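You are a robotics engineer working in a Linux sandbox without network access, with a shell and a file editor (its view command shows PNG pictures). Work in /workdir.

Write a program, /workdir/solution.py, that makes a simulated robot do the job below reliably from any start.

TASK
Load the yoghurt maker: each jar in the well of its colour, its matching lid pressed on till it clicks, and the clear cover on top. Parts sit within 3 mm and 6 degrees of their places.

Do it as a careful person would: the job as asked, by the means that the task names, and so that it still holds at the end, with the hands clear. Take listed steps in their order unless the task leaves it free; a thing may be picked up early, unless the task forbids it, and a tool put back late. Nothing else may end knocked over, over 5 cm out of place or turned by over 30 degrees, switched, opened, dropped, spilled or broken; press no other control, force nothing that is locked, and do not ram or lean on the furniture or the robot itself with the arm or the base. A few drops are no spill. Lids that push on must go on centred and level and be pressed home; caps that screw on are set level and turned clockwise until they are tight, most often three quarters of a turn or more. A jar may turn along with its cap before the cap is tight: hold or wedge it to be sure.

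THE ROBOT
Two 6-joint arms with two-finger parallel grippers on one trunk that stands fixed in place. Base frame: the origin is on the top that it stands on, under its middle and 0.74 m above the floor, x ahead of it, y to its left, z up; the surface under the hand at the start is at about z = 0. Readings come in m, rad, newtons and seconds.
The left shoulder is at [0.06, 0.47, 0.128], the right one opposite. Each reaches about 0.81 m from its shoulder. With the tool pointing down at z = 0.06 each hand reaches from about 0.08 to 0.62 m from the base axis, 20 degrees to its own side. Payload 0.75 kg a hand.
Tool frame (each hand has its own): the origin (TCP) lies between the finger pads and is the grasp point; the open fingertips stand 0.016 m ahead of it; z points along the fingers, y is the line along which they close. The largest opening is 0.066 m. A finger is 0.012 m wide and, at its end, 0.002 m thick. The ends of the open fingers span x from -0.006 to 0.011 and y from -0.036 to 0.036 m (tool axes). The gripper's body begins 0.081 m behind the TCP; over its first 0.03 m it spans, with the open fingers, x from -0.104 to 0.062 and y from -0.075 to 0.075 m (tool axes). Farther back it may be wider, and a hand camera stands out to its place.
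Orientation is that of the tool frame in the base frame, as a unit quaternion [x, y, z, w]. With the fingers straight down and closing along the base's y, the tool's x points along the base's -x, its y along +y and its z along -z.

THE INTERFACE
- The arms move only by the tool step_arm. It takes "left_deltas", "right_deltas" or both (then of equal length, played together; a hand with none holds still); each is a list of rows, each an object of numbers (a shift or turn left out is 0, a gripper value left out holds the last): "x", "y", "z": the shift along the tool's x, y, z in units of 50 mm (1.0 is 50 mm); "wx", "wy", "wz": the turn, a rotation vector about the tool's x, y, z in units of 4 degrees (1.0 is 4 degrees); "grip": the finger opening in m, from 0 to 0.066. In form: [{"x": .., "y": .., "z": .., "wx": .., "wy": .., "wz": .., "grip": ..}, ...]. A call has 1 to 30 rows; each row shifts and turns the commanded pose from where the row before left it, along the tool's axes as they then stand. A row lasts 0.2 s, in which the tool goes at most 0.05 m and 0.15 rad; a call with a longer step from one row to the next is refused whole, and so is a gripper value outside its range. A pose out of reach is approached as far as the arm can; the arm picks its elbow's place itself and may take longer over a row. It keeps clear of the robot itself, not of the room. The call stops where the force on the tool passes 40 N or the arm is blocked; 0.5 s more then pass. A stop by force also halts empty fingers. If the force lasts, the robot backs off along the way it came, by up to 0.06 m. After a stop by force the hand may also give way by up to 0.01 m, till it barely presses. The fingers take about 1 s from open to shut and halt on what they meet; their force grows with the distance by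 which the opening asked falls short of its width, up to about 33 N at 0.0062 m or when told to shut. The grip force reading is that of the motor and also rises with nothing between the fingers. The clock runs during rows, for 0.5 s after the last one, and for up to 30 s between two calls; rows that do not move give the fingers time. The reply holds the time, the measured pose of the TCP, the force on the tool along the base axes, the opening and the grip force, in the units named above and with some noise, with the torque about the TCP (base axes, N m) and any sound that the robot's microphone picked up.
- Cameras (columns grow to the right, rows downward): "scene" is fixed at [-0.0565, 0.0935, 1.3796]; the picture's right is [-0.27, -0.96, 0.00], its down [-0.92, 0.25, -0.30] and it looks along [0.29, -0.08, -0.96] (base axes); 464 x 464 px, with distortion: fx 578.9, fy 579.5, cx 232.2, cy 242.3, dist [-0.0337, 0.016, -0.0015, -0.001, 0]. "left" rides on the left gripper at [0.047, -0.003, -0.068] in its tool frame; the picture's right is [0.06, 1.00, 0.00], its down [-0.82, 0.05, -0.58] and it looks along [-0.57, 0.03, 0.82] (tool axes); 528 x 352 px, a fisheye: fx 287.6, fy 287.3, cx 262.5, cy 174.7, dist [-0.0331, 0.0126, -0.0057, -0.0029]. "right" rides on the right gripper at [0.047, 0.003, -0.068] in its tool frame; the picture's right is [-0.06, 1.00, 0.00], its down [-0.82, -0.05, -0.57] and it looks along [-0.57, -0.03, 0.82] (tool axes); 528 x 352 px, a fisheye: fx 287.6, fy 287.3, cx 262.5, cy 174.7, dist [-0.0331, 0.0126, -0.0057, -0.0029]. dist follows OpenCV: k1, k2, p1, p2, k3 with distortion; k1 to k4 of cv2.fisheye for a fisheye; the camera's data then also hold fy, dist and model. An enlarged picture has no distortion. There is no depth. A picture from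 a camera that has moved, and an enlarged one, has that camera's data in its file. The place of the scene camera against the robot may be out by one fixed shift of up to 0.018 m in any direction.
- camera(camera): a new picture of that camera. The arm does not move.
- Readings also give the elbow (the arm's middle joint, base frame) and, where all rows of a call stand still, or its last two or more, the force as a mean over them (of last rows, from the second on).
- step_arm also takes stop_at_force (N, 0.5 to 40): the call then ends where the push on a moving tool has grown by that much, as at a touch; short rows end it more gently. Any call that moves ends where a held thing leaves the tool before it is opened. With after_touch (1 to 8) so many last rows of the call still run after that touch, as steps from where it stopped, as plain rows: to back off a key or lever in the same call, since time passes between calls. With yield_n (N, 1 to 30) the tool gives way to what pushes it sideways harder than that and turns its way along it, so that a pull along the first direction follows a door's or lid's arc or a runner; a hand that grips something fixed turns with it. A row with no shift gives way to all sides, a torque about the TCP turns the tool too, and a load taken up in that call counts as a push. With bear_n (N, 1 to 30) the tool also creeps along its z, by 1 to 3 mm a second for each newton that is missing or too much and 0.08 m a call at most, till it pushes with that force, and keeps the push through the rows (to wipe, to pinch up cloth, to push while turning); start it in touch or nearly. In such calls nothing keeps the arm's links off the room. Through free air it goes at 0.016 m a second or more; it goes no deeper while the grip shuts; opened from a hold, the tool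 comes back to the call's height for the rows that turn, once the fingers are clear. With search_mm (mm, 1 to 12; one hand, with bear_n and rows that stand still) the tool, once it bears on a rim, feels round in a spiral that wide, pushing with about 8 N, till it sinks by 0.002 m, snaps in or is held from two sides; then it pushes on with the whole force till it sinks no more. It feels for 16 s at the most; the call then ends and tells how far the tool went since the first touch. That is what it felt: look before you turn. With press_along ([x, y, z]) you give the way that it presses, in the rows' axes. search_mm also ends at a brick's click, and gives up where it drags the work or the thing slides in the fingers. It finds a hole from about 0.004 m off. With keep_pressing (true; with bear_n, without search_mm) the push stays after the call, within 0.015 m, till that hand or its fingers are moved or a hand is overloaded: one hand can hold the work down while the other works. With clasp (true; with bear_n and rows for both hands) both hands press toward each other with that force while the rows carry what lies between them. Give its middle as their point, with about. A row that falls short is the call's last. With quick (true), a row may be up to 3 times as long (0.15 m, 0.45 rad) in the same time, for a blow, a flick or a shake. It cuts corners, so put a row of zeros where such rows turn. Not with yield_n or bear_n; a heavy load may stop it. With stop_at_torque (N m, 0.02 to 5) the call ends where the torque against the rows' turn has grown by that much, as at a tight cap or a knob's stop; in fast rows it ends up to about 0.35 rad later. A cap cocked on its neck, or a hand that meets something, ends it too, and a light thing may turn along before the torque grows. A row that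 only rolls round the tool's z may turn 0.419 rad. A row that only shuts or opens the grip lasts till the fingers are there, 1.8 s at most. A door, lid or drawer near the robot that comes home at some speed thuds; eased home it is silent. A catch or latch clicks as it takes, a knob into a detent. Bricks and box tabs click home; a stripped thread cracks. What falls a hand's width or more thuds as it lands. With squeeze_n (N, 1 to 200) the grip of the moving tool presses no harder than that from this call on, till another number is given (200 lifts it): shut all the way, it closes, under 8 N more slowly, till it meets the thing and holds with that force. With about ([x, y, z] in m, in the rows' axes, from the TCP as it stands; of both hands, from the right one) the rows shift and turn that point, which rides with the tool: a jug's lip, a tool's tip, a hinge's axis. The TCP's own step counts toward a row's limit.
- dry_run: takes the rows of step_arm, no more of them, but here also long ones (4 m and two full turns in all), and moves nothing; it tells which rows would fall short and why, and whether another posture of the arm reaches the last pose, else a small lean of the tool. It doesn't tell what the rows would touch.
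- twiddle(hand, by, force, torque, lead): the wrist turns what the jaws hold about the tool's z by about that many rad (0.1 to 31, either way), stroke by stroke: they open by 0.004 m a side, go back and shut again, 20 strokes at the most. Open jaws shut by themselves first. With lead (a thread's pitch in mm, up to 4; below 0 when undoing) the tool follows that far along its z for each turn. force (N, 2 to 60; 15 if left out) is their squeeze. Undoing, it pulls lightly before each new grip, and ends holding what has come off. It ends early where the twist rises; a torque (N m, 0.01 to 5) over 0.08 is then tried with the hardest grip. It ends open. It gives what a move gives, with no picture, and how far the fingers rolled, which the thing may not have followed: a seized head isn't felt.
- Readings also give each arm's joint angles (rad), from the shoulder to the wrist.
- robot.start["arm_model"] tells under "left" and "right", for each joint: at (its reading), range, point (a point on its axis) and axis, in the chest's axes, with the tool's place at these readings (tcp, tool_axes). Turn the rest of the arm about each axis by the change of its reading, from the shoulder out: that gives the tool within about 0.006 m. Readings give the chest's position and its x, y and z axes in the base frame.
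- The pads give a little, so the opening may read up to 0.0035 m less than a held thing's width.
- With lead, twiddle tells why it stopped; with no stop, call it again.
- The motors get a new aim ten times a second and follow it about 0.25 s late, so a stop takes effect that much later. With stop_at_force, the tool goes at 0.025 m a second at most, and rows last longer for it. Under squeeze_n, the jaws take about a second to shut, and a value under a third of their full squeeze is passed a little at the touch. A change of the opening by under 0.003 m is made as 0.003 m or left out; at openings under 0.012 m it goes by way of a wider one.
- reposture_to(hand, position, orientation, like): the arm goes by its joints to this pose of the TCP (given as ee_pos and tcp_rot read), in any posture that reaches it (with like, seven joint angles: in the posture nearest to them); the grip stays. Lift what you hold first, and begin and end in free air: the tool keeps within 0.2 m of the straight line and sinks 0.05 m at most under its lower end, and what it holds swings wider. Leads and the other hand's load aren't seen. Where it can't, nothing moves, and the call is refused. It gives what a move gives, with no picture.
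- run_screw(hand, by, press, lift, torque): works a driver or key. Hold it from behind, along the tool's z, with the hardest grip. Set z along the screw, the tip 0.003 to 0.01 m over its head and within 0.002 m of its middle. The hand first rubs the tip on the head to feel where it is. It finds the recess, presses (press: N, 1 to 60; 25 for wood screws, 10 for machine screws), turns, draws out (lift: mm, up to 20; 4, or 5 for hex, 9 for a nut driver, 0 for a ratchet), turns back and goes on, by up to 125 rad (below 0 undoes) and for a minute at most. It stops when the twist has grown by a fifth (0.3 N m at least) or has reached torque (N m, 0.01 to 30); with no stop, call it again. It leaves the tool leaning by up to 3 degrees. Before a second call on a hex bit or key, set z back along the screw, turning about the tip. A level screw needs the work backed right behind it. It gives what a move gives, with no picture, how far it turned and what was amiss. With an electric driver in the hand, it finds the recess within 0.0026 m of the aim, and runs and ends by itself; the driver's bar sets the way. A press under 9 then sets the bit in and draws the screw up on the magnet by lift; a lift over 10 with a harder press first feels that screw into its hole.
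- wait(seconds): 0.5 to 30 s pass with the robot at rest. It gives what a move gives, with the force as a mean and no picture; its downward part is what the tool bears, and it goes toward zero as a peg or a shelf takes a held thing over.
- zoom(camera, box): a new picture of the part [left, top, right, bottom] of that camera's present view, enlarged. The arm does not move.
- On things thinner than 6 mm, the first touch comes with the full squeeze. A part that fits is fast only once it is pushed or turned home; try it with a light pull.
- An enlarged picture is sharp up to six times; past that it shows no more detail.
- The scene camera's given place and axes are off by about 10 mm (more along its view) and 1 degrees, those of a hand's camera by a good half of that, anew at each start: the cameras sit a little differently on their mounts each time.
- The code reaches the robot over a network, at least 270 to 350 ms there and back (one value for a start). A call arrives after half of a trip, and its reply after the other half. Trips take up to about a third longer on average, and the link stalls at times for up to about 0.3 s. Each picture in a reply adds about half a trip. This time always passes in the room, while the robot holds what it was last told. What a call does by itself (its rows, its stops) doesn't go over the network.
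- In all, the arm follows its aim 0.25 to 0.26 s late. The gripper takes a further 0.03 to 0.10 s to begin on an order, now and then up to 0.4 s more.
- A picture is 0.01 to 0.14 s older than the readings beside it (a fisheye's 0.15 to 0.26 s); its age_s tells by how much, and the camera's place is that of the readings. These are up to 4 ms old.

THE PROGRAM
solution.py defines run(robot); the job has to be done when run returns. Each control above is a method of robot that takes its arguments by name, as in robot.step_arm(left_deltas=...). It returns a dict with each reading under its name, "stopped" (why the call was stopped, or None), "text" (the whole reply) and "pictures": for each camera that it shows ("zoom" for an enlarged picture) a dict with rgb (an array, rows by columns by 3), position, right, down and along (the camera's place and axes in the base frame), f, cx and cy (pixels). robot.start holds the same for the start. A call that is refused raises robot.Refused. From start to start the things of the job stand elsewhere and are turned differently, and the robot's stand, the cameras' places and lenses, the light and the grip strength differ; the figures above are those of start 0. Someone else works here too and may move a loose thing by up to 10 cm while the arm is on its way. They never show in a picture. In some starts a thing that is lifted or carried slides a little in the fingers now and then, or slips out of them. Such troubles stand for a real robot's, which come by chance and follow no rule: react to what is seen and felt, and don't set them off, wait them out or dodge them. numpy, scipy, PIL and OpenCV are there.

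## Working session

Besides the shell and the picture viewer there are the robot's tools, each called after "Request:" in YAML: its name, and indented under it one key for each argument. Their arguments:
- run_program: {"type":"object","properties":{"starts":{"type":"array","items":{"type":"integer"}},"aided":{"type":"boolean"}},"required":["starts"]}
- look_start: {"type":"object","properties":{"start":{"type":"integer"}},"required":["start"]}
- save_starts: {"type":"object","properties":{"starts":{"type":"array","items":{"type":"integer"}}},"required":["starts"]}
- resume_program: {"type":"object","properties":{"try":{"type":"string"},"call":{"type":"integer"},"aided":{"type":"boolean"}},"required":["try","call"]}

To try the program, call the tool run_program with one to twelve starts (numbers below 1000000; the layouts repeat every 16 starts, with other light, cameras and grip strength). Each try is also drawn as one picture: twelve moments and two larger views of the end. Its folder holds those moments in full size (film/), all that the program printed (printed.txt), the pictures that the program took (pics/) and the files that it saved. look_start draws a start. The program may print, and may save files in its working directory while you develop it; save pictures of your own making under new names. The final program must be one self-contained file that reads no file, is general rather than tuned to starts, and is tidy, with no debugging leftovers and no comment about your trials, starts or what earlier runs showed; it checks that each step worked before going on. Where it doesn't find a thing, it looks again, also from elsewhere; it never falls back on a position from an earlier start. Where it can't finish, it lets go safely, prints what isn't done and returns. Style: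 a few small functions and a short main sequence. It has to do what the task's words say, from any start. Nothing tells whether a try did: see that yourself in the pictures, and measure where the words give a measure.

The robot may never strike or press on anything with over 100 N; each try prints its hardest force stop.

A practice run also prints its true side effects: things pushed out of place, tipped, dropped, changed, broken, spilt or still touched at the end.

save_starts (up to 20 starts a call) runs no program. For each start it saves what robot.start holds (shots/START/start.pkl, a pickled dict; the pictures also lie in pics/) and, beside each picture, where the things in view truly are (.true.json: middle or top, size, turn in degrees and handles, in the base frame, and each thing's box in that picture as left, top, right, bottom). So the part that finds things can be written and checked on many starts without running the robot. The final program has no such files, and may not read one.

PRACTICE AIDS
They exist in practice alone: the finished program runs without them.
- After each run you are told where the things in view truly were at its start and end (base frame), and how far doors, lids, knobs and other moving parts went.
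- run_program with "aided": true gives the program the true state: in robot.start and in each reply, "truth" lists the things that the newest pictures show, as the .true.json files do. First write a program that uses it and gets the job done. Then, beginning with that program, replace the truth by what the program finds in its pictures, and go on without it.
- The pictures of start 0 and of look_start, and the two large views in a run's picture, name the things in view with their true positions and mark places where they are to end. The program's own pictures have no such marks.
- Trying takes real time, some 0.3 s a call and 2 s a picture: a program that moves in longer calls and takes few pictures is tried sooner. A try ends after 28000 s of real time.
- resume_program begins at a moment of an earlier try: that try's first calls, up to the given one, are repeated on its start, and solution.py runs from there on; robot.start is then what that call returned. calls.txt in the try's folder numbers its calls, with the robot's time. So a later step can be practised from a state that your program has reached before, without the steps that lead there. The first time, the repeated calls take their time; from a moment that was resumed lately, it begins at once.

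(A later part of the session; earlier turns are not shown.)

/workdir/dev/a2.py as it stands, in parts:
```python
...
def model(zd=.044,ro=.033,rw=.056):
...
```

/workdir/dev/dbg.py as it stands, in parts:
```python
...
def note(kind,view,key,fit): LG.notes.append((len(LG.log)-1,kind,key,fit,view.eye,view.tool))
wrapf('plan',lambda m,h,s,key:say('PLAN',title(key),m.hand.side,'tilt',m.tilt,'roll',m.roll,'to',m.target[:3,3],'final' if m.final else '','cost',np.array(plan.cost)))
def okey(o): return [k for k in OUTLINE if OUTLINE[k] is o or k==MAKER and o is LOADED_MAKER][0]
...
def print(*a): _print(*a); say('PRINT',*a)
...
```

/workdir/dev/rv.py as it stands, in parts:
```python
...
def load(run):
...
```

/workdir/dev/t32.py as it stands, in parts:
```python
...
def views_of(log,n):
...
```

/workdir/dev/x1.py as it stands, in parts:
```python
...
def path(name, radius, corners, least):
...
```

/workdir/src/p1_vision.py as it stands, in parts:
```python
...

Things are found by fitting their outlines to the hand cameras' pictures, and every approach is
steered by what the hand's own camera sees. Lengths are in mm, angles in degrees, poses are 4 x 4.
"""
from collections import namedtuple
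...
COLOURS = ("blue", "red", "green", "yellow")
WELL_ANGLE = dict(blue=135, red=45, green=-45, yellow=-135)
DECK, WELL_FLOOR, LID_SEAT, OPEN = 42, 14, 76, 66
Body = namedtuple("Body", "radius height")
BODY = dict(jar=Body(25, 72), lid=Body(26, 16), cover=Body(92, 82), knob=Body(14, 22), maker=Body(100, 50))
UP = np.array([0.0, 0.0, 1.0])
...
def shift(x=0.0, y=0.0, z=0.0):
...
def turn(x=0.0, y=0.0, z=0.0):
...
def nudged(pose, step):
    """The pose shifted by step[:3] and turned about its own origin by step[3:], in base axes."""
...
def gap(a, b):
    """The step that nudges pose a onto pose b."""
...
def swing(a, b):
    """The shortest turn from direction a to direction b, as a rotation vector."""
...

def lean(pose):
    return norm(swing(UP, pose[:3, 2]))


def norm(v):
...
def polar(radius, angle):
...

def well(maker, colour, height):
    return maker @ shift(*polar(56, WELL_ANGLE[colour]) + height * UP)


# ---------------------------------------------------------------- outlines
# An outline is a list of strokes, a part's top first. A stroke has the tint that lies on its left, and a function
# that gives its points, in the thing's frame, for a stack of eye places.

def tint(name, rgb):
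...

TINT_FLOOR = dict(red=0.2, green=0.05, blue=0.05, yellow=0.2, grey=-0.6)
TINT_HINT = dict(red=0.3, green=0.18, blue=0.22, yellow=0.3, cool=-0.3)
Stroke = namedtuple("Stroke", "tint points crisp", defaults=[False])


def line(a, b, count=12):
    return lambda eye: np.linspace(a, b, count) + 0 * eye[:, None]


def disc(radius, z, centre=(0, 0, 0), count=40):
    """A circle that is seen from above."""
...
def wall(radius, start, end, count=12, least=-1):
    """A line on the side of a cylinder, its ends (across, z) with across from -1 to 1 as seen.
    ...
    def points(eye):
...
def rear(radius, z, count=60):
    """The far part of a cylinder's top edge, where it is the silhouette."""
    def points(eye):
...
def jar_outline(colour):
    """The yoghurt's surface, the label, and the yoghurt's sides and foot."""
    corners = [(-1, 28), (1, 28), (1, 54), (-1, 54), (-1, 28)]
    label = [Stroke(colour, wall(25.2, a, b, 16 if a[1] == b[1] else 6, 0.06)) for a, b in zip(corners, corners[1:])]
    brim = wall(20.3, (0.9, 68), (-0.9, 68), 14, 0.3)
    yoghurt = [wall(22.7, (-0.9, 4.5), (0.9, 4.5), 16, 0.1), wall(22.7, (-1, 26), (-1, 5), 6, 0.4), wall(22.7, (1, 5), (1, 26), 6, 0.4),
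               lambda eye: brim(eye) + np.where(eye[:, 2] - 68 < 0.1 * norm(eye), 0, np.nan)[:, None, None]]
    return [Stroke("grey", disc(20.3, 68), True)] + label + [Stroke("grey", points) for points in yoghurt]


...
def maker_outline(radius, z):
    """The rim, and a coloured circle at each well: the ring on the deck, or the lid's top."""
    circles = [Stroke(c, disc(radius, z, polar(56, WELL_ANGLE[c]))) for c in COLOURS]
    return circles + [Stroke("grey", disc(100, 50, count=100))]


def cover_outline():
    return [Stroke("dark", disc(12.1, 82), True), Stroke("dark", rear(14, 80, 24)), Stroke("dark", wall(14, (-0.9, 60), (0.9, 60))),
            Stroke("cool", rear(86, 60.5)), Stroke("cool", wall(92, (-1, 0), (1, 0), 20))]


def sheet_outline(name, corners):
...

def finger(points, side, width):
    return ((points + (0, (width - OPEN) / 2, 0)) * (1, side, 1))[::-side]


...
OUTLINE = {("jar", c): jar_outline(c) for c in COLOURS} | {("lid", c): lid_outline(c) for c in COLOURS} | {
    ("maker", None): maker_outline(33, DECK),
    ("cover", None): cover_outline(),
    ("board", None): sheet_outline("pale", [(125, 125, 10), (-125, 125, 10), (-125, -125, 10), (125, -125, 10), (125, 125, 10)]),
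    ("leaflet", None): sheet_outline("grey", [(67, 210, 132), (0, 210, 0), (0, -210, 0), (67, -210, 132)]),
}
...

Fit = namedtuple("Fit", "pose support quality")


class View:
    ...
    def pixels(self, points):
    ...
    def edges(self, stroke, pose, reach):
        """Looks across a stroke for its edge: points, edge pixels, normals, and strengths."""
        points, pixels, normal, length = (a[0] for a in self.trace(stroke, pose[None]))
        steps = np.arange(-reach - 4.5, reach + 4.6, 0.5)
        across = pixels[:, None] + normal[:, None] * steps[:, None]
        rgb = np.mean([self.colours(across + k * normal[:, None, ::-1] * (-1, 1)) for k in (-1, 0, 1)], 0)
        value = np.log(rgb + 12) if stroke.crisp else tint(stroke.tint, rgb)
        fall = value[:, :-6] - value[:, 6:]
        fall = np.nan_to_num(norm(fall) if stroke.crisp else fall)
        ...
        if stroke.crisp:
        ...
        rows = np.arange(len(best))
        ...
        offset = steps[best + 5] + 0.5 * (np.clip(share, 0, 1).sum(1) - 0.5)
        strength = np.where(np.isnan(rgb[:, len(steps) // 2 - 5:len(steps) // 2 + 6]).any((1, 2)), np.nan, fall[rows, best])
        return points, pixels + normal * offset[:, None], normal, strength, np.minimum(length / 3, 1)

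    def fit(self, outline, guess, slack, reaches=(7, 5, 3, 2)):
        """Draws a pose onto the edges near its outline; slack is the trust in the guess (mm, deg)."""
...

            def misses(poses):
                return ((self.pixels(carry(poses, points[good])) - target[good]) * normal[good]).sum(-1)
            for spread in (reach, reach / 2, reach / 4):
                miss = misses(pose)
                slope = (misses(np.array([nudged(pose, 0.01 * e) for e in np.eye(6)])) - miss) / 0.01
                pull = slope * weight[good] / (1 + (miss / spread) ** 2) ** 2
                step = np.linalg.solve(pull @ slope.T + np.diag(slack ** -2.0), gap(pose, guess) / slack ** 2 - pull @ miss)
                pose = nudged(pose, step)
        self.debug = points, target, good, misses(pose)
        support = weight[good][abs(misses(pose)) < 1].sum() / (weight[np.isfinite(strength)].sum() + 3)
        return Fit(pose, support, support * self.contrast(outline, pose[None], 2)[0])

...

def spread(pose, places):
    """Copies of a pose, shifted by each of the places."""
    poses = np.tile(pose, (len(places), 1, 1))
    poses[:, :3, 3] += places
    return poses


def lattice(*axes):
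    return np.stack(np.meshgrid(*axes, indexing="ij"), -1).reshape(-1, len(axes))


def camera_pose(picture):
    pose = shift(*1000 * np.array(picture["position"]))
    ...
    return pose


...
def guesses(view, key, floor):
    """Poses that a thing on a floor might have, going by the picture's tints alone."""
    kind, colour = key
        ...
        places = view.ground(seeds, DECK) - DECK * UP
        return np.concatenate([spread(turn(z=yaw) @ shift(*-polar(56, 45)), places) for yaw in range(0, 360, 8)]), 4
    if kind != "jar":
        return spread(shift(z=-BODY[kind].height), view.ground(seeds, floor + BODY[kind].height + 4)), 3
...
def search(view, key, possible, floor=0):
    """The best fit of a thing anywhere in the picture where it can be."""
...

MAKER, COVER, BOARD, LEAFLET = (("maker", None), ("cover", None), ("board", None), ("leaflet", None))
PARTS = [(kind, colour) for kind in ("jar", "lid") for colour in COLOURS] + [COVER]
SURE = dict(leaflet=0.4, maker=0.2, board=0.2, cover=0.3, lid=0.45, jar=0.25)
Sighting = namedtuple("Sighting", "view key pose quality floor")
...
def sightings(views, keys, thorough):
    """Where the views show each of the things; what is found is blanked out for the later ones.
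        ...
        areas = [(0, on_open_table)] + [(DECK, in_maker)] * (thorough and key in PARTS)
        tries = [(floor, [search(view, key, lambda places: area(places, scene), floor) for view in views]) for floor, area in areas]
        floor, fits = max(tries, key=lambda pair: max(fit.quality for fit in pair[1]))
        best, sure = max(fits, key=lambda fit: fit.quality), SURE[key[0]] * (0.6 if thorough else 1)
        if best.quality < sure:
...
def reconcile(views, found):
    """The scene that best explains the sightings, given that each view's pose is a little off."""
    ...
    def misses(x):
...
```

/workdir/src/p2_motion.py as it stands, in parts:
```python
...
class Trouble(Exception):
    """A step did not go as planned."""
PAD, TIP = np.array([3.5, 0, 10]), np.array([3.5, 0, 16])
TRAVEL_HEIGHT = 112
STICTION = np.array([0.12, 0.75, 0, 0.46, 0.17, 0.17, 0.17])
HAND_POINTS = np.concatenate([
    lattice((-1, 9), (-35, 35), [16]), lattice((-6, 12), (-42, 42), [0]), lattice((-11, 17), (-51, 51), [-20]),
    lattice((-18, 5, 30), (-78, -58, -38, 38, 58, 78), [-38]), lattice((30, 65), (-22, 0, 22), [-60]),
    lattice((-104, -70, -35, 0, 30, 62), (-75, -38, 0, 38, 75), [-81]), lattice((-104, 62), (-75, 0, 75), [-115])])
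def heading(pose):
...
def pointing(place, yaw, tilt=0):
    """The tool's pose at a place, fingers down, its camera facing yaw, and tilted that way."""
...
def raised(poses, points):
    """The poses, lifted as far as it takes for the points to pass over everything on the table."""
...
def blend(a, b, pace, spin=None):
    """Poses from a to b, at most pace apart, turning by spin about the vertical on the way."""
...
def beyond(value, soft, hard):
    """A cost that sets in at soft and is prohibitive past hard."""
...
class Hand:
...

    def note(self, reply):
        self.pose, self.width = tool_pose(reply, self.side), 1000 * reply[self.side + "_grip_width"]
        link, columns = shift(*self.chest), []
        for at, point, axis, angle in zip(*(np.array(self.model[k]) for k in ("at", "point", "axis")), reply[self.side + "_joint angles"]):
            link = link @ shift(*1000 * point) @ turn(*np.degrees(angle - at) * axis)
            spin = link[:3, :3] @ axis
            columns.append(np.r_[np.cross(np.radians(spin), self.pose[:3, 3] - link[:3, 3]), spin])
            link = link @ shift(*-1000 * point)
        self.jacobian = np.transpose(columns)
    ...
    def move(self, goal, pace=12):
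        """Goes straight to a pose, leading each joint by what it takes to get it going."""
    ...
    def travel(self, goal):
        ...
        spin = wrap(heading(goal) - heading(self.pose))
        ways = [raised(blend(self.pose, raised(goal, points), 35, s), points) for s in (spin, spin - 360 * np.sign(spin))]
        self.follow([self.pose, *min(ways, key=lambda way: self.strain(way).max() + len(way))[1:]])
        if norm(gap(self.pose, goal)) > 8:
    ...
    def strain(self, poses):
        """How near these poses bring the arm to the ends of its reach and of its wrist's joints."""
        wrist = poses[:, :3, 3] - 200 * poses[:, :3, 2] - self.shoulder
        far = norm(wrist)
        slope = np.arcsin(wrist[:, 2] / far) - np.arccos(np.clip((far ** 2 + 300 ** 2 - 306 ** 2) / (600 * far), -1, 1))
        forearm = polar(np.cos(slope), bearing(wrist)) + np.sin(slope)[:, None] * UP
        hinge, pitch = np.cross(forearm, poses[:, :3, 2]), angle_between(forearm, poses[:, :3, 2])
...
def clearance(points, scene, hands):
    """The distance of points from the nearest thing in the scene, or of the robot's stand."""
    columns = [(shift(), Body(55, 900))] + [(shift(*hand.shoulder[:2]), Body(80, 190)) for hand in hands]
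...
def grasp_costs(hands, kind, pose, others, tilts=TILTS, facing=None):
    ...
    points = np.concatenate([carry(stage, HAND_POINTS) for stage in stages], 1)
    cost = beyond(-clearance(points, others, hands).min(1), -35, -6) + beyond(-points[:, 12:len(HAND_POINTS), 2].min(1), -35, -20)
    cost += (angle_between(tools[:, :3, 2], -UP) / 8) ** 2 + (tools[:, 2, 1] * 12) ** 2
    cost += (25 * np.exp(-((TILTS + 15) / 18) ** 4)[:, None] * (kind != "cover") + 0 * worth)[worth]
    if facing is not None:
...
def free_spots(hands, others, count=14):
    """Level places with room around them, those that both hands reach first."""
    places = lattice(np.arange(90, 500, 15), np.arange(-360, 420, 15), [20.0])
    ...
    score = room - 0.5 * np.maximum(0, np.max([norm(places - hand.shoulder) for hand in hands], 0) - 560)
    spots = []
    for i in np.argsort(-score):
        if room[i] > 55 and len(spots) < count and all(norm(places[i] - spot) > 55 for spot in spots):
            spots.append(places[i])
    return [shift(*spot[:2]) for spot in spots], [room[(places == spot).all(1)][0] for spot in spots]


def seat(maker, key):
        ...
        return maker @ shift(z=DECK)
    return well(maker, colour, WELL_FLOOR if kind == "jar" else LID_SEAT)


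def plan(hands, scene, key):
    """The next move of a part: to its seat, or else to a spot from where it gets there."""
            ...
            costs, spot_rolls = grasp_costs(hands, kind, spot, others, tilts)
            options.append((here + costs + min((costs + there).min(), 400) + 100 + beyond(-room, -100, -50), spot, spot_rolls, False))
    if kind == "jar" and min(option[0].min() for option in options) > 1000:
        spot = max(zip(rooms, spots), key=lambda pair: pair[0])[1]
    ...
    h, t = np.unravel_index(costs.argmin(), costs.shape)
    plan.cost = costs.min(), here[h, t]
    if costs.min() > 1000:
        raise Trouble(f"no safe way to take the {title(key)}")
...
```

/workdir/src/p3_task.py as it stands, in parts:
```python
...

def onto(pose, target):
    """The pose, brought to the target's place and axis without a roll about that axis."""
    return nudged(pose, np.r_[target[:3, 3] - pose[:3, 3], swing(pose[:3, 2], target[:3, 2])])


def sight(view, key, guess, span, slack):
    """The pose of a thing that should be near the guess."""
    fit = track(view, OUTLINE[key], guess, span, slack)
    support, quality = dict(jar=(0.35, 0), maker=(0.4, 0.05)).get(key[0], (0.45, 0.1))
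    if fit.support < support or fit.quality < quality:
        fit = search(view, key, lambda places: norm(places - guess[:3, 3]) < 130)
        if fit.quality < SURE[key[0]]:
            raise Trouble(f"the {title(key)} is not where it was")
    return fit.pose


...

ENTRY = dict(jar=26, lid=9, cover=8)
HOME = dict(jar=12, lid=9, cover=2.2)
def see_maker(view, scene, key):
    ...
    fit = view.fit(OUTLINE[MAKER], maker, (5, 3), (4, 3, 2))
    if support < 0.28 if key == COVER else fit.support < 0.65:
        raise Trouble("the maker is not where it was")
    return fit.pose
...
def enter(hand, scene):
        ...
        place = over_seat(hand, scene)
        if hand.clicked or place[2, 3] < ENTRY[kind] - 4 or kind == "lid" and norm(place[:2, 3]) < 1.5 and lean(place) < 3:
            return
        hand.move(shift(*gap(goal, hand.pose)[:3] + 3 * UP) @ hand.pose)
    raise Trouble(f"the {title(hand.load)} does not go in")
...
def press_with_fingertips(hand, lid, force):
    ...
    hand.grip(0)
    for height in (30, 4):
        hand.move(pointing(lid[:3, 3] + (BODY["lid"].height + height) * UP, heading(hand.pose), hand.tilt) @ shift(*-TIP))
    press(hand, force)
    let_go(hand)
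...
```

```bash
cd /workdir && cp -r src src_ctx5 && awk 'length>120{print FILENAME":"FNR": "length}' src/*.py; python -m pyflakes dev/sol.py 2>&1 | head; python - <<'E'
import ast,re
s=open('/workdir/dev/sol.py').read(); t=ast.parse(s)
names=[n.name for n in ast.walk(t) if isinstance(n,(ast.FunctionDef,ast.ClassDef))]+[x.id for n in t.body if isinstance(n,ast.Assign) for tg in n.targets for x in ast.walk(tg) if isinstance(x,ast.Name)]
print([n for n in names if len(re.findall(r'\b'+n+r'\b',s))<2])
print([(n.name,n.end_lineno-n.lineno+1) for n in ast.walk(t) if isinstance(n,ast.FunctionDef) and n.end_lineno-n.lineno>19])
print([n.name for n in ast.walk(t) if isinstance(n,ast.FunctionDef) and not ast.get_docstring(n)])
E
```

```text
src/p1_vision.py:149: 136
src/p1_vision.py:165: 132
src/p1_vision.py:190: 129
src/p1_vision.py:282: 124
src/p1_vision.py:299: 124
src/p1_vision.py:440: 132
src/p2_motion.py:73: 139
src/p2_motion.py:120: 122
src/p2_motion.py:206: 130
src/p2_motion.py:260: 134
src/p3_task.py:179: 123
src/p3_task.py:207: 122
python3.13: No module named pyflakes
['run']
[('guesses', 25), ('reconcile', 28), ('plan', 32), ('take', 27)]
['shift', 'turn', 'lean', 'norm', 'polar', 'bearing', 'wrap', 'well', 'line', 'lid_outline', 'cover_outline', 'sheet_outline', 'finger', 'finger_outline', 'lattice', 'camera_pose', 'tool_pose', 'middle', 'in_maker', 'heading', 'as_row', 'angle_between', 'title', 'hide_part', 'let_go', 'set_down', 'run', 'points', 'points', '__init__', '_bend', 'pixels', 'colours', 'misses', '__init__', 'note', 'play', 'has', 'grip', 'joint_step', 'park', 'picture', 'view', 'look', 'misses']
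```

```bash
cd /workdir && python - <<'E'
def edit(p,pairs):
    s=open(p).read()
    for a,b in pairs:
        assert s.count(a)==1,(p,a,s.count(a))
        s=s.replace(a,b)
    open(p,'w').write(s)
edit('src/p1_vision.py',[
('''def lean(pose):
''','''def lean(pose):
    """The angle of a pose's z axis from the vertical."""
'''),
('''def well(maker, colour, height):
    return maker @ shift(*polar(56, WELL_ANGLE[colour]) + height * UP)
''','''def onto(pose, target):
    """The pose, brought to the target's place and axis without a roll about that axis."""
    return nudged(pose, np.r_[target[:3, 3] - pose[:3, 3], swing(pose[:3, 2], target[:3, 2])])


def spread(pose, places):
    """Copies of a pose, shifted by each of the places."""
    poses = np.tile(pose, (len(places), 1, 1))
    poses[:, :3, 3] += places
    return poses


def lattice(*axes):
    return np.stack(np.meshgrid(*axes, indexing="ij"), -1).reshape(-1, len(axes))
'''),
('''def spread(pose, places):
    """Copies of a pose, shifted by each of the places."""
    poses = np.tile(pose, (len(places), 1, 1))
    poses[:, :3, 3] += places
    return poses


def lattice(*axes):
    return np.stack(np.meshgrid(*axes, indexing="ij"), -1).reshape(-1, len(axes))


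def camera_pose''','''def camera_pose'''),
('''WELL_ANGLE = dict(blue=135, red=45, green=-45, yellow=-135)
''','''WELL_CIRCLE, WELL_ANGLE = 56, dict(blue=135, red=45, green=-45, yellow=-135)
'''),
('''# An outline is a list of strokes, a part's top first. A stroke has the tint that lies on its left, and a function
# that gives its points, in the thing's frame, for a stack of eye places.
''','''# An outline is a list of strokes. A stroke has the tint that lies on its left, and a function that gives its points,
# in the thing's frame, for a stack of eye places (nan where it doesn't show). A crisp stroke takes any sharp edge.

Stroke = namedtuple("Stroke", "tint points crisp", defaults=[False])
TINT_FLOOR = dict(red=0.2, green=0.05, blue=0.05, yellow=0.2, grey=-0.6)
TINT_HINT = dict(red=0.3, green=0.18, blue=0.22, yellow=0.3, cool=-0.3)

'''),
('''TINT_FLOOR = dict(red=0.2, green=0.05, blue=0.05, yellow=0.2, grey=-0.6)
TINT_HINT = dict(red=0.3, green=0.18, blue=0.22, yellow=0.3, cool=-0.3)
Stroke = namedtuple("Stroke", "tint points crisp", defaults=[False])


def line''','''def line'''),
('''    yoghurt = [wall(22.7, (-0.9, 4.5), (0.9, 4.5), 16, 0.1), wall(22.7, (-1, 26), (-1, 5), 6, 0.4), wall(22.7, (1, 5), (1, 26), 6, 0.4),
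''','''    yoghurt = [wall(22.7, (-0.9, 4.5), (0.9, 4.5), 16, 0.1),
               wall(22.7, (-1, 26), (-1, 5), 6, 0.4), wall(22.7, (1, 5), (1, 26), 6, 0.4),
'''),
('''disc(radius, z, polar(56, WELL_ANGLE[c]))''','''disc(radius, z, polar(WELL_CIRCLE, WELL_ANGLE[c]))'''),
('''    return [Stroke("dark", disc(12.1, 82), True), Stroke("dark", rear(14, 80, 24)), Stroke("dark", wall(14, (-0.9, 60), (0.9, 60))),
            Stroke("cool", rear(86, 60.5)), Stroke("cool", wall(92, (-1, 0), (1, 0), 20))]
''','''    """The knob, and the silhouette of the clear part."""
    return [Stroke("dark", disc(12.1, 82), True), Stroke("dark", rear(14, 80, 24)),
            Stroke("dark", wall(14, (-0.9, 60), (0.9, 60))),
            Stroke("cool", rear(86, 60.5)), Stroke("cool", wall(92, (-1, 0), (1, 0), 20))]
'''),
('''def finger(points, side, width):
''','''def finger(points, side, width):
    """Points of the open finger on the tool's +y side, for either finger at any opening."""
'''),
('''    ("board", None): sheet_outline("pale", [(125, 125, 10), (-125, 125, 10), (-125, -125, 10), (125, -125, 10), (125, 125, 10)]),
    ("leaflet", None): sheet_outline''','''    BOARD: sheet_outline("pale", [(125 * x, 125 * y, 10) for x, y in ((1, 1), (-1, 1), (-1, -1), (1, -1), (1, 1))]),
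    LEAFLET: sheet_outline'''),
('''    ("maker", None): maker_outline(33, DECK),
    ("cover", None): cover_outline(),
''','''    MAKER: maker_outline(33, DECK),
    COVER: cover_outline(),
'''),
('''MAKER, COVER, BOARD, LEAFLET = (("maker", None), ("cover", None), ("board", None), ("leaflet", None))
PARTS = [(kind, colour) for kind in ("jar", "lid") for colour in COLOURS] + [COVER]
''',''),
('''WELL_CIRCLE, WELL''','''MAKER, COVER, BOARD, LEAFLET = ("maker", None), ("cover", None), ("board", None), ("leaflet", None)
PARTS = [(kind, colour) for kind in ("jar", "lid") for colour in COLOURS] + [COVER]
WELL_CIRCLE, WELL'''),
('''        strength = np.where(np.isnan(rgb[:, len(steps) // 2 - 5:len(steps) // 2 + 6]).any((1, 2)), np.nan, fall[rows, best])
''','''        hidden = np.isnan(rgb[:, abs(steps) < 2.6]).any((1, 2))
        strength = np.where(hidden, np.nan, fall[rows, best])
'''),
('''            for spread in (reach, reach / 2, reach / 4):''','''            for scatter in (reach, reach / 2, reach / 4):'''),
('''(1 + (miss / spread) ** 2) ** 2
                step = np.linalg.solve(pull @ slope.T + np.diag(slack ** -2.0), gap(pose, guess) / slack ** 2 - pull @ miss)
                pose = nudged(pose, step)
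        self.debug = points, target, good, misses(pose)
''','''(1 + (miss / scatter) ** 2) ** 2
                stiffness = pull @ slope.T + np.diag(slack ** -2.0)
                pose = nudged(pose, np.linalg.solve(stiffness, gap(pose, guess) / slack ** 2 - pull @ miss))
'''),
('''        return np.concatenate([spread(turn(z=yaw) @ shift(*-polar(56, 45)), places) for yaw in range(0, 360, 8)]), 4
''','''        from_ring = shift(*-polar(WELL_CIRCLE, WELL_ANGLE[name]))
        return np.concatenate([spread(turn(z=yaw) @ from_ring, places) for yaw in range(0, 360, 8)]), 4
'''),
('''    """Poses that a thing on a floor might have, going by the picture's tints alone."""''','''    """Poses that a thing on a floor might have, going by the picture's tints, and their coarseness in pixels."""'''),
('''        tries = [(floor, [search(view, key, lambda places: area(places, scene), floor) for view in views]) for floor, area in areas]
''','''        tries = [(floor, [search(view, key, lambda places: area(places, scene), floor) for view in views])
                 for floor, area in areas]
'''),
('''Fit = namedtuple("Fit", "pose support quality")
''','''# A fit's support is the share of its outline that lies on edges; its quality also counts the tints.

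Fit = namedtuple("Fit", "pose support quality")
'''),
('''pictures

# A fit''','''pictures
# A fit'''),
])
edit('src/p2_motion.py',[
('''        for at, point, axis, angle in zip(*(np.array(self.model[k]) for k in ("at", "point", "axis")), reply[self.side + "_joint angles"]):
            link = link @ shift(*1000 * point) @ turn(*np.degrees(angle - at) * axis)
''','''        angles = np.degrees(np.subtract(reply[self.side + "_joint angles"], self.model["at"]))
        for point, axis, angle in zip(1000 * np.array(self.model["point"]), np.array(self.model["axis"]), angles):
            link = link @ shift(*point) @ turn(*angle * axis)
'''),
('''link @ shift(*-1000 * point)''','''link @ shift(*-point)'''),
('''    def note(self, reply):
''','''    def note(self, reply):
        """Takes in the readings, and works out how the joints move the tool from here."""
'''),
('''        ways = [raised(blend(self.pose, raised(goal, points), 35, s), points) for s in (spin, spin - 360 * np.sign(spin))]
''','''        spins = spin, spin - 360 * np.sign(spin)
        ways = [raised(blend(self.pose, raised(goal, points), 35, s), points) for s in spins]
'''),
('''        slope = np.arcsin(wrist[:, 2] / far) - np.arccos(np.clip((far ** 2 + 300 ** 2 - 306 ** 2) / (600 * far), -1, 1))
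''','''        bend = np.arccos(np.clip((far ** 2 + FOREARM ** 2 - UPPER_ARM ** 2) / (2 * FOREARM * far), -1, 1))
        slope = np.arcsin(wrist[:, 2] / far) - bend
'''),
('''poses[:, :3, 3] - 200 * poses''','''poses[:, :3, 3] - HAND_LENGTH * poses'''),
('''TRAVEL_HEIGHT = 112
''','''UPPER_ARM, FOREARM, HAND_LENGTH, TRAVEL_HEIGHT = 306, 300, 200, 112
'''),
('''    cost = beyond(-clearance(points, others, hands).min(1), -35, -6) + beyond(-points[:, 12:len(HAND_POINTS), 2].min(1), -35, -20)
''','''    cost = beyond(-clearance(points, others, hands).min(1), -35, -6)
    cost += beyond(-points[:, 12:len(HAND_POINTS), 2].min(1), -35, -20)
'''),
('''    return well(maker, colour, WELL_FLOOR if kind == "jar" else LID_SEAT)
''','''    return maker @ shift(*polar(WELL_CIRCLE, WELL_ANGLE[colour])) @ shift(z=WELL_FLOOR if kind == "jar" else LID_SEAT)
'''),
('''            options.append((here + costs + min((costs + there).min(), 400) + 100 + beyond(-room, -100, -50), spot, spot_rolls, False))
''','''            later = min((costs + there).min(), 400) + 100
            options.append((here + costs + later + beyond(-room, -100, -50), spot, spot_rolls, False))
'''),
('''    plan.cost = costs.min(), here[h, t]
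''',''),
('''    spots = []
    for i in np.argsort(-score):
        if room[i] > 55 and len(spots) < count and all(norm(places[i] - spot) > 55 for spot in spots):
            spots.append(places[i])
    return [shift(*spot[:2]) for spot in spots], [room[(places == spot).all(1)][0] for spot in spots]
''','''    chosen = []
    for i in np.argsort(-score):
        if room[i] > 55 and len(chosen) < count and (norm(places[chosen] - places[i]) > 55).all():
            chosen.append(i)
    if not chosen:
        raise Trouble("the table has no free spot")
    return [shift(*place[:2]) for place in places[chosen]], room[chosen]
'''),
('''    """Level places with room around them, those that both hands reach first."""''','''    """Level places, those that both hands reach first, and the room around each."""'''),
('''    """The distance of points from the nearest thing in the scene, or of the robot's stand."""''','''    """The distance of points from the nearest thing in the scene or part of the robot's stand."""'''),
])
edit('src/p3_task.py',[
('''def onto(pose, target):
    """The pose, brought to the target's place and axis without a roll about that axis."""
    return nudged(pose, np.r_[target[:3, 3] - pose[:3, 3], swing(pose[:3, 2], target[:3, 2])])


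''',''),
('''        if hand.clicked or place[2, 3] < ENTRY[kind] - 4 or kind == "lid" and norm(place[:2, 3]) < 1.5 and lean(place) < 3:
            return
''','''        square = kind == "lid" and norm(place[:2, 3]) < 1.5 and lean(place) < 3
        if square or hand.clicked or place[2, 3] < ENTRY[kind] - 4:
            return
'''),
('''    for height in (30, 4):
        hand.move(pointing(lid[:3, 3] + (BODY["lid"].height + height) * UP, heading(hand.pose), hand.tilt) @ shift(*-TIP))
''','''    top = lid[:3, 3] + BODY["lid"].height * UP
    for height in (30, 4):
        hand.move(pointing(top + height * UP, heading(hand.pose), hand.tilt) @ shift(*-TIP))
'''),
('''    if support < 0.28 if key == COVER else fit.support < 0.65:
''','''    if (support < 0.28) if key == COVER else (fit.support < 0.65):
'''),
('''ENTRY = dict(jar=26''','''# Heights of a part over its seat: where it meets the seat's rim, and under which it counts as home.
ENTRY = dict(jar=26'''),
('''seating

# Heights''','''seating
# Heights'''),
('''counts as home.
''','''counts as home.

'''),
])
edit('dev/dbg.py',[(",'cost',np.array(plan.cost)","")])
E
dev/build.sh; awk 'length>120{print FILENAME":"FNR": "length}' solution.py; cd dev; grep -n "\.cost\|well(" t9.py tv.py rv.py | cut -c1-200
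```

```text
solution.py:149: 136
solution.py:165: 132
solution.py:190: 129
solution.py:282: 124
solution.py:299: 124
solution.py:440: 132
solution.py:554: 139
solution.py:601: 122
solution.py:687: 130
solution.py:741: 134
solution.py:944: 123
solution.py:972: 122
t9.py:31:                except Trouble as e: o+=' FAIL%s'%(np.array(plan.cost).round()); break
t9.py:32:                S[key]=m.target; o+=' %s%d:%d'%(m.hand.side[0].upper(),m.tilt,plan.cost[0])+('' if m.final or key[0]=='lid' else '(%d,%d%s)'%(*m.target[:2,3],' ly' if lean(m.target)>45 else 'Traceback (most recent call last):
  File "<stdin>", line 7, in <module>
  File "<stdin>", line 4, in edit
AssertionError: ('src/p1_vision.py', 'WELL_CIRCLE, WELL', 2)
```

```bash
ls -t /tmp/bash_jobs.$UID/ | head -3; d=$(ls -t /tmp/bash_jobs.$UID/ | sed -n 2p); ls -la /tmp/bash_jobs.$UID/$d; grep -l "WELL_CIRCLE" /tmp/bash_jobs.$UID/*/* 2>/dev/null
```

```text
36d1cb450bbb
total 12
drwx------ 3 agent agent 4096 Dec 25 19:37 .
drwxrwxrwt 4 root  root  4096 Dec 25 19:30 ..
drwx------ 2 agent agent 4096 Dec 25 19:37 36d1cb450bbb
```

```bash
cd /workdir && cat > dev/ed.py <<'E'
def edit(p,pairs):
    s=open(p).read()
    for a,b in pairs:
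        if s.count(a)!=1: print('SKIPPED',p,s.count(a),a[:70]); continue
        s=s.replace(a,b)
    open(p,'w').write(s)
E
cat > /tmp/e1.py <<'E'
import sys; sys.path.insert(0,'dev')
from ed import edit
moved='''def spread(pose, places):
    """Copies of a pose, shifted by each of the places."""
    poses = np.tile(pose, (len(places), 1, 1))
    poses[:, :3, 3] += places
    return poses


def lattice(*axes):
    return np.stack(np.meshgrid(*axes, indexing="ij"), -1).reshape(-1, len(axes))


'''
onto='''def onto(pose, target):
    """The pose, brought to the target's place and axis without a roll about that axis."""
    return nudged(pose, np.r_[target[:3, 3] - pose[:3, 3], swing(pose[:3, 2], target[:3, 2])])


'''
edit('src/p1_vision.py',[
('def lean(pose):\n','''def lean(pose):
    """The angle of a pose's z axis from the vertical."""
'''),
(moved,''),
('''def well(maker, colour, height):
    return maker @ shift(*polar(56, WELL_ANGLE[colour]) + height * UP)


''',onto+moved),
('''MAKER, COVER, BOARD, LEAFLET = (("maker", None), ("cover", None), ("board", None), ("leaflet", None))
PARTS = [(kind, colour) for kind in ("jar", "lid") for colour in COLOURS] + [COVER]
''',''),
('WELL_ANGLE = dict(blue','''MAKER, COVER, BOARD, LEAFLET = ("maker", None), ("cover", None), ("board", None), ("leaflet", None)
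PARTS = [(kind, colour) for kind in ("jar", "lid") for colour in COLOURS] + [COVER]
WELL_CIRCLE, WELL_ANGLE = 56, dict(blue'''),
('''TINT_FLOOR = dict(red=0.2, green=0.05, blue=0.05, yellow=0.2, grey=-0.6)
TINT_HINT = dict(red=0.3, green=0.18, blue=0.22, yellow=0.3, cool=-0.3)
Stroke = namedtuple("Stroke", "tint points crisp", defaults=[False])


''',''),
('''# An outline is a list of strokes, a part's top first. A stroke has the tint that lies on its left, and a function
# that gives its points, in the thing's frame, for a stack of eye places.
''','''# An outline is a list of strokes. A stroke has the tint that lies on its left, and a function that gives its points,
# in the thing's frame, for a stack of eye places (nan where it doesn't show). A crisp stroke takes any sharp edge.

Stroke = namedtuple("Stroke", "tint points crisp", defaults=[False])
TINT_FLOOR = dict(red=0.2, green=0.05, blue=0.05, yellow=0.2, grey=-0.6)
TINT_HINT = dict(red=0.3, green=0.18, blue=0.22, yellow=0.3, cool=-0.3)

'''),
('16, 0.1), wall(22.7, (-1, 26)','16, 0.1),\n               wall(22.7, (-1, 26)'),
('polar(56, WELL_ANGLE[c])','polar(WELL_CIRCLE, WELL_ANGLE[c])'),
('def cover_outline():\n','def cover_outline():\n    """The knob, and the silhouette of the clear part."""\n'),
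('80, 24)), Stroke(','80, 24)),\n            Stroke('),
('def finger(points, side, width):\n','''def finger(points, side, width):
    """Points of the open finger on the tool's +y side, for either finger at any opening."""
'''),
('''("board", None): sheet_outline("pale", [(125, 125, 10), (-125, 125, 10), (-125, -125, 10), (125, -125, 10), (125, 125, 10)]),
    ("leaflet", None):''','''BOARD: sheet_outline("pale", [(125 * x, 125 * y, 10) for x, y in ((1, 1), (-1, 1), (-1, -1), (1, -1), (1, 1))]),
    LEAFLET:'''),
('("maker", None): maker','MAKER: maker'),('("cover", None): cover','COVER: cover'),
('''        strength = np.where(np.isnan(rgb[:, len(steps) // 2 - 5:len(steps) // 2 + 6]).any((1, 2)), np.nan, fall[rows, best])
''','''        hidden = np.isnan(rgb[:, abs(steps) < 2.6]).any((1, 2))
        strength = np.where(hidden, np.nan, fall[rows, best])
'''),
('for spread in (reach','for scatter in (reach'),
('''(miss / spread) ** 2) ** 2
                step = np.linalg.solve(pull @ slope.T + np.diag(slack ** -2.0), gap(pose, guess) / slack ** 2 - pull @ miss)
                pose = nudged(pose, step)
        self.debug = points, target, good, misses(pose)
''','''(miss / scatter) ** 2) ** 2
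                stiffness = pull @ slope.T + np.diag(slack ** -2.0)
                pose = nudged(pose, np.linalg.solve(stiffness, gap(pose, guess) / slack ** 2 - pull @ miss))
'''),
('''        return np.concatenate([spread(turn(z=yaw) @ shift(*-polar(56, 45)), places)''','''        from_ring = shift(*-polar(WELL_CIRCLE, WELL_ANGLE[name]))
        return np.concatenate([spread(turn(z=yaw) @ from_ring, places)'''),
("going by the picture's tints alone.","going by the picture's tints, and their coarseness in pixels."),
('for view in views]) for floor, area in areas]','for view in views])\n                 for floor, area in areas]'),
('pictures\n\nFit = ',"pictures\n# A fit's support is the share of its outline that lies on edges; its quality also counts the tints.\n\nFit = "),
])
edit('src/p2_motion.py',[
('''        for at, point, axis, angle in zip(*(np.array(self.model[k]) for k in ("at", "point", "axis")), reply[self.side + "_joint angles"]):
            link = link @ shift(*1000 * point) @ turn(*np.degrees(angle - at) * axis)
''','''        angles = np.degrees(np.subtract(reply[self.side + "_joint angles"], self.model["at"]))
        for point, axis, angle in zip(1000 * np.array(self.model["point"]), np.array(self.model["axis"]), angles):
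            link = link @ shift(*point) @ turn(*angle * axis)
'''),
('link @ shift(*-1000 * point)','link @ shift(*-point)'),
('    def note(self, reply):\n','''    def note(self, reply):
        """Takes in the readings, and works out how the joints move the tool from here."""
'''),
('''        ways = [raised(blend(self.pose, raised(goal, points), 35, s), points) for s in (spin, spin - 360 * np.sign(spin))]
''','''        spins = spin, spin - 360 * np.sign(spin)
        ways = [raised(blend(self.pose, raised(goal, points), 35, s), points) for s in spins]
'''),
('''        slope = np.arcsin(wrist[:, 2] / far) - np.arccos(np.clip((far ** 2 + 300 ** 2 - 306 ** 2) / (600 * far), -1, 1))
''','''        bend = np.arccos(np.clip((far ** 2 + FOREARM ** 2 - UPPER_ARM ** 2) / (2 * FOREARM * far), -1, 1))
        slope = np.arcsin(wrist[:, 2] / far) - bend
'''),
('3] - 200 * poses','3] - HAND_LENGTH * poses'),
('TRAVEL_HEIGHT = 112','UPPER_ARM, FOREARM, HAND_LENGTH, TRAVEL_HEIGHT = 306, 300, 200, 112'),
('-35, -6) + beyond(','-35, -6)\n    cost += beyond('),
('well(maker, colour, WELL_FLOOR','maker @ shift(*polar(WELL_CIRCLE, WELL_ANGLE[colour])) @ shift(z=WELL_FLOOR'),
('''options.append((here + costs + min((costs + there).min(), 400) + 100 + beyond''','''later = min((costs + there).min(), 400) + 100
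            options.append((here + costs + later + beyond'''),
('    plan.cost = costs.min(), here[h, t]\n',''),
('''    spots = []
    for i in np.argsort(-score):
        if room[i] > 55 and len(spots) < count and all(norm(places[i] - spot) > 55 for spot in spots):
            spots.append(places[i])
    return [shift(*spot[:2]) for spot in spots], [room[(places == spot).all(1)][0] for spot in spots]
''','''    chosen = []
    for i in np.argsort(-score):
        if room[i] > 55 and len(chosen) < count and (norm(places[chosen] - places[i]) > 55).all():
            chosen.append(i)
    if not chosen:
        raise Trouble("the table has no free spot")
    return [shift(*place[:2]) for place in places[chosen]], room[chosen]
'''),
('Level places with room around them, those that both hands reach first.','Level places, those that both hands reach first, and the room around each.'),
("in the scene, or of the robot's stand","in the scene or part of the robot's stand"),
])
edit('src/p3_task.py',[
(onto,''),
('''if hand.clicked or place[2, 3] < ENTRY[kind] - 4 or kind == "lid" and norm(place[:2, 3]) < 1.5 and lean(place) < 3:
''','''square = kind == "lid" and norm(place[:2, 3]) < 1.5 and lean(place) < 3
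        if square or hand.clicked or place[2, 3] < ENTRY[kind] - 4:
'''),
('''    for height in (30, 4):
        hand.move(pointing(lid[:3, 3] + (BODY["lid"].height + height) * UP,''','''    top = lid[:3, 3] + BODY["lid"].height * UP
    for height in (30, 4):
        hand.move(pointing(top + height * UP,'''),
('if support < 0.28 if key == COVER else fit.support < 0.65:','if (support < 0.28) if key == COVER else (fit.support < 0.65):'),
('seating\n\nENTRY',"seating\n# Heights of a part over its seat: where it meets the seat's rim, and under which it counts as home.\n\nENTRY"),
])
edit('dev/dbg.py',[(",'cost',np.array(plan.cost)","")])
E
python /tmp/e1.py; dev/build.sh; awk 'length>120{print FILENAME":"FNR": "length}' solution.py; cd dev; sed -i 's/np.array(plan.cost).round()/e/; s/plan.cost\[0\]/0/' t9.py; timeout 550 python t9.py | cut -c1-170; python - <<'E'
from sol import *
print(reconcile([],[]) if 0 else '')
from t32 import *
log,notes=load('019_start85'); n=[n for n in notes if n[1]=='scene'][2]; V=views_of(log,n)
print(reconcile(V,[]))
F=sightings(V,[COVER,MAKER,BOARD,LEAFLET],True); print({k:v[:3,3] for k,v in reconcile(V,F).items()})
for v in V: v.rgb[:]=np.nan
print(sightings(V[:1],PARTS+[MAKER,BOARD,LEAFLET],True))
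E
```

```text
0 0 6s  |jb L10:0(150,75) R15:0 |jr L10:0(150,75) R15:0 |jg L10:0(150,75) R15:0 |jy L20:0 |lb L15:0 R10:0 |lr R15:0 |lg L10:0 R10:0 |ly L15:0 |c  R0:0
1 0 8s  |jb L20:0 |jr L25:0(150,-90) R15:0 |jg L10:0(165,-30) R15:0 |jy L10:0(165,-60) R15:0 |lb L10:0 R10:0 |lr L10:0 R10:0 |lg L10:0 R10:0 |ly L10:0 R10:0 |c  R0:0
2 0 4s  |jb L55:0(495,195) L15:0 |jr R15:0 |jg R20:0 |jy L10:0(330,0) R15:0 |lb L10:0 |lr L15:0 |lg L10:0 R10:0 |ly L-30:0 R10:0 |c  R0:0
2 1 1s  |jb L60:0(495,195) L15:0
3 0 7s  |jb L20:0 |jr L10:0(150,60) R15:0 |jg L10:0(150,60) R15:0 |jy L10:0(150,60) R15:0 |lb L15:0 |lr L10:0 R10:0 |lg L10:0 R10:0 |ly L10:0 R10:0 |c  R0:0
4 0 5s  |jb L20:0 |jr L20:0(135,75) R15:0 |jg L20:0(135,75) R15:0 |jy L20:0 |lb L15:0 |lr L10:0 R15:0 |lg L10:0 R15:0 |ly L15:0 |c  R0:0
5 0 6s  |jb L20:0 |jr L70:0(64,124 ly) L55:0(120,90) R15:0 |jg L20:0(120,90) R15:0 |jy L15:0 |lb L15:0 |lr L10:0 R10:0 |lg L10:0 R10:0 |ly L10:0 |c  R0:0
6 0 1s  |jb L10:0 |jr L15:0 |jg L15:0 |jy L15:0 |lb L10:0 |lr L15:0 |lg L10:0 |ly L10:0 |c  R10:0
7 0 3s  |jb L-90:0(126,165 ly) L-45:0(90,165) L15:0 |jr L15:0 |jg L15:0 |jy L15:0 |lb L10:0 |lr L15:0 |lg L10:0 |ly L10:0 |c  R10:0
7 1 1s  |jb L-45:0(90,165) L15:0
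8 0 7s  |jb L90:0(79,-109 ly) R-45:0(90,-195) R15:0 |jr L10:0(165,0) R15:0 |jg L10:0(165,0) R15:0 |jy L20:0 |lb L15:0 |lr L10:0 R10:0 |lg L10:0 R10:0 |ly L15:0 |c  R0:0
8 1 1s  |jb L55:0(90,-195) R15:0
9 0 5s  |jb L-45:0(90,195) L15:0 |jr L15:0 |jg L20:0(135,75) R15:0 |jy L20:0 |lb L10:0 |lr L15:0 |lg L10:0 R15:0 |ly L15:0 |c  R0:0
9 1 2s  |jb L90:0(79,109 ly) L-45:0(90,195) L15:0
10 0 7s  |jb L10:0(150,75) R15:0 |jr L10:0(150,75) R15:0 |jg L10:0(150,75) R15:0 |jy L20:0 |lb L10:0 R10:0 |lr L15:0 R10:0 |lg L10:0 R10:0 |ly L15:0 |c  R0:0
11 0 6s  |jb L90:0(64,175 ly) R-45:0(90,-195) R15:0 |jr L20:0(150,15) R20:0 |jg L30:0(105,-135) R15:0 |jy L20:0 |lb L15:0 |lr L10:0 R15:0 |lg L10:0 R15:0 |ly L15:0 |c  R0
11 1 2s  |jb L-85:0(115,124 ly) L55:0(90,-255) R15:0
12 0 6s  |jb L20:0(150,0) R15:0 |jr L20:0(150,0) R15:0 |jg L20:0(150,0) R15:0 |jy L-45:0(90,165) L20:0 |lb L20:0 R15:0 |lr R15:0 |lg L10:0 R10:0 |ly L15:0 |c  R0:0
12 1 1s  |jy L55:0(90,165) L20:0
13 0 6s  |jb L-45:0(135,75) R15:0 |jr L10:0(165,0) R15:0 |jg L10:0(165,0) R15:0 |jy L20:0 |lb L10:0 R10:0 |lr L10:0 R10:0 |lg L10:0 R10:0 |ly L15:0 |c  R0:0
13 1 1s  |jb L55:0(90,-195) R15:0
14 0 3s  |jb L60:0(480,270) L15:0 |jr L20:0 |jg L20:0 |jy L10:0 |lb L30:0 L15:0 |lr L15:0 |lg L15:0 |ly L10:0 |c  R0:0
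14 1 2s  |jb L-80:0(480,234 ly) L-45:0(450,330) L15:0
15 0 2s  |jb L15:0 |jr L20:0 |jg L15:0 |jy L15:0 |lb L15:0 |lr L15:0 |lg L10:0 |ly L-30:0 L10:0 |c  R10:0

{}
{('board', None): array([350.1, 176.8,  -0.5]), ('maker', None): array([288.2, -83.3,   2. ]), ('leaflet', None): array([514.9, -78.9,   3.3]), ('cover', None): array([ 348.9, -408.8,    1.9])}
[]
```

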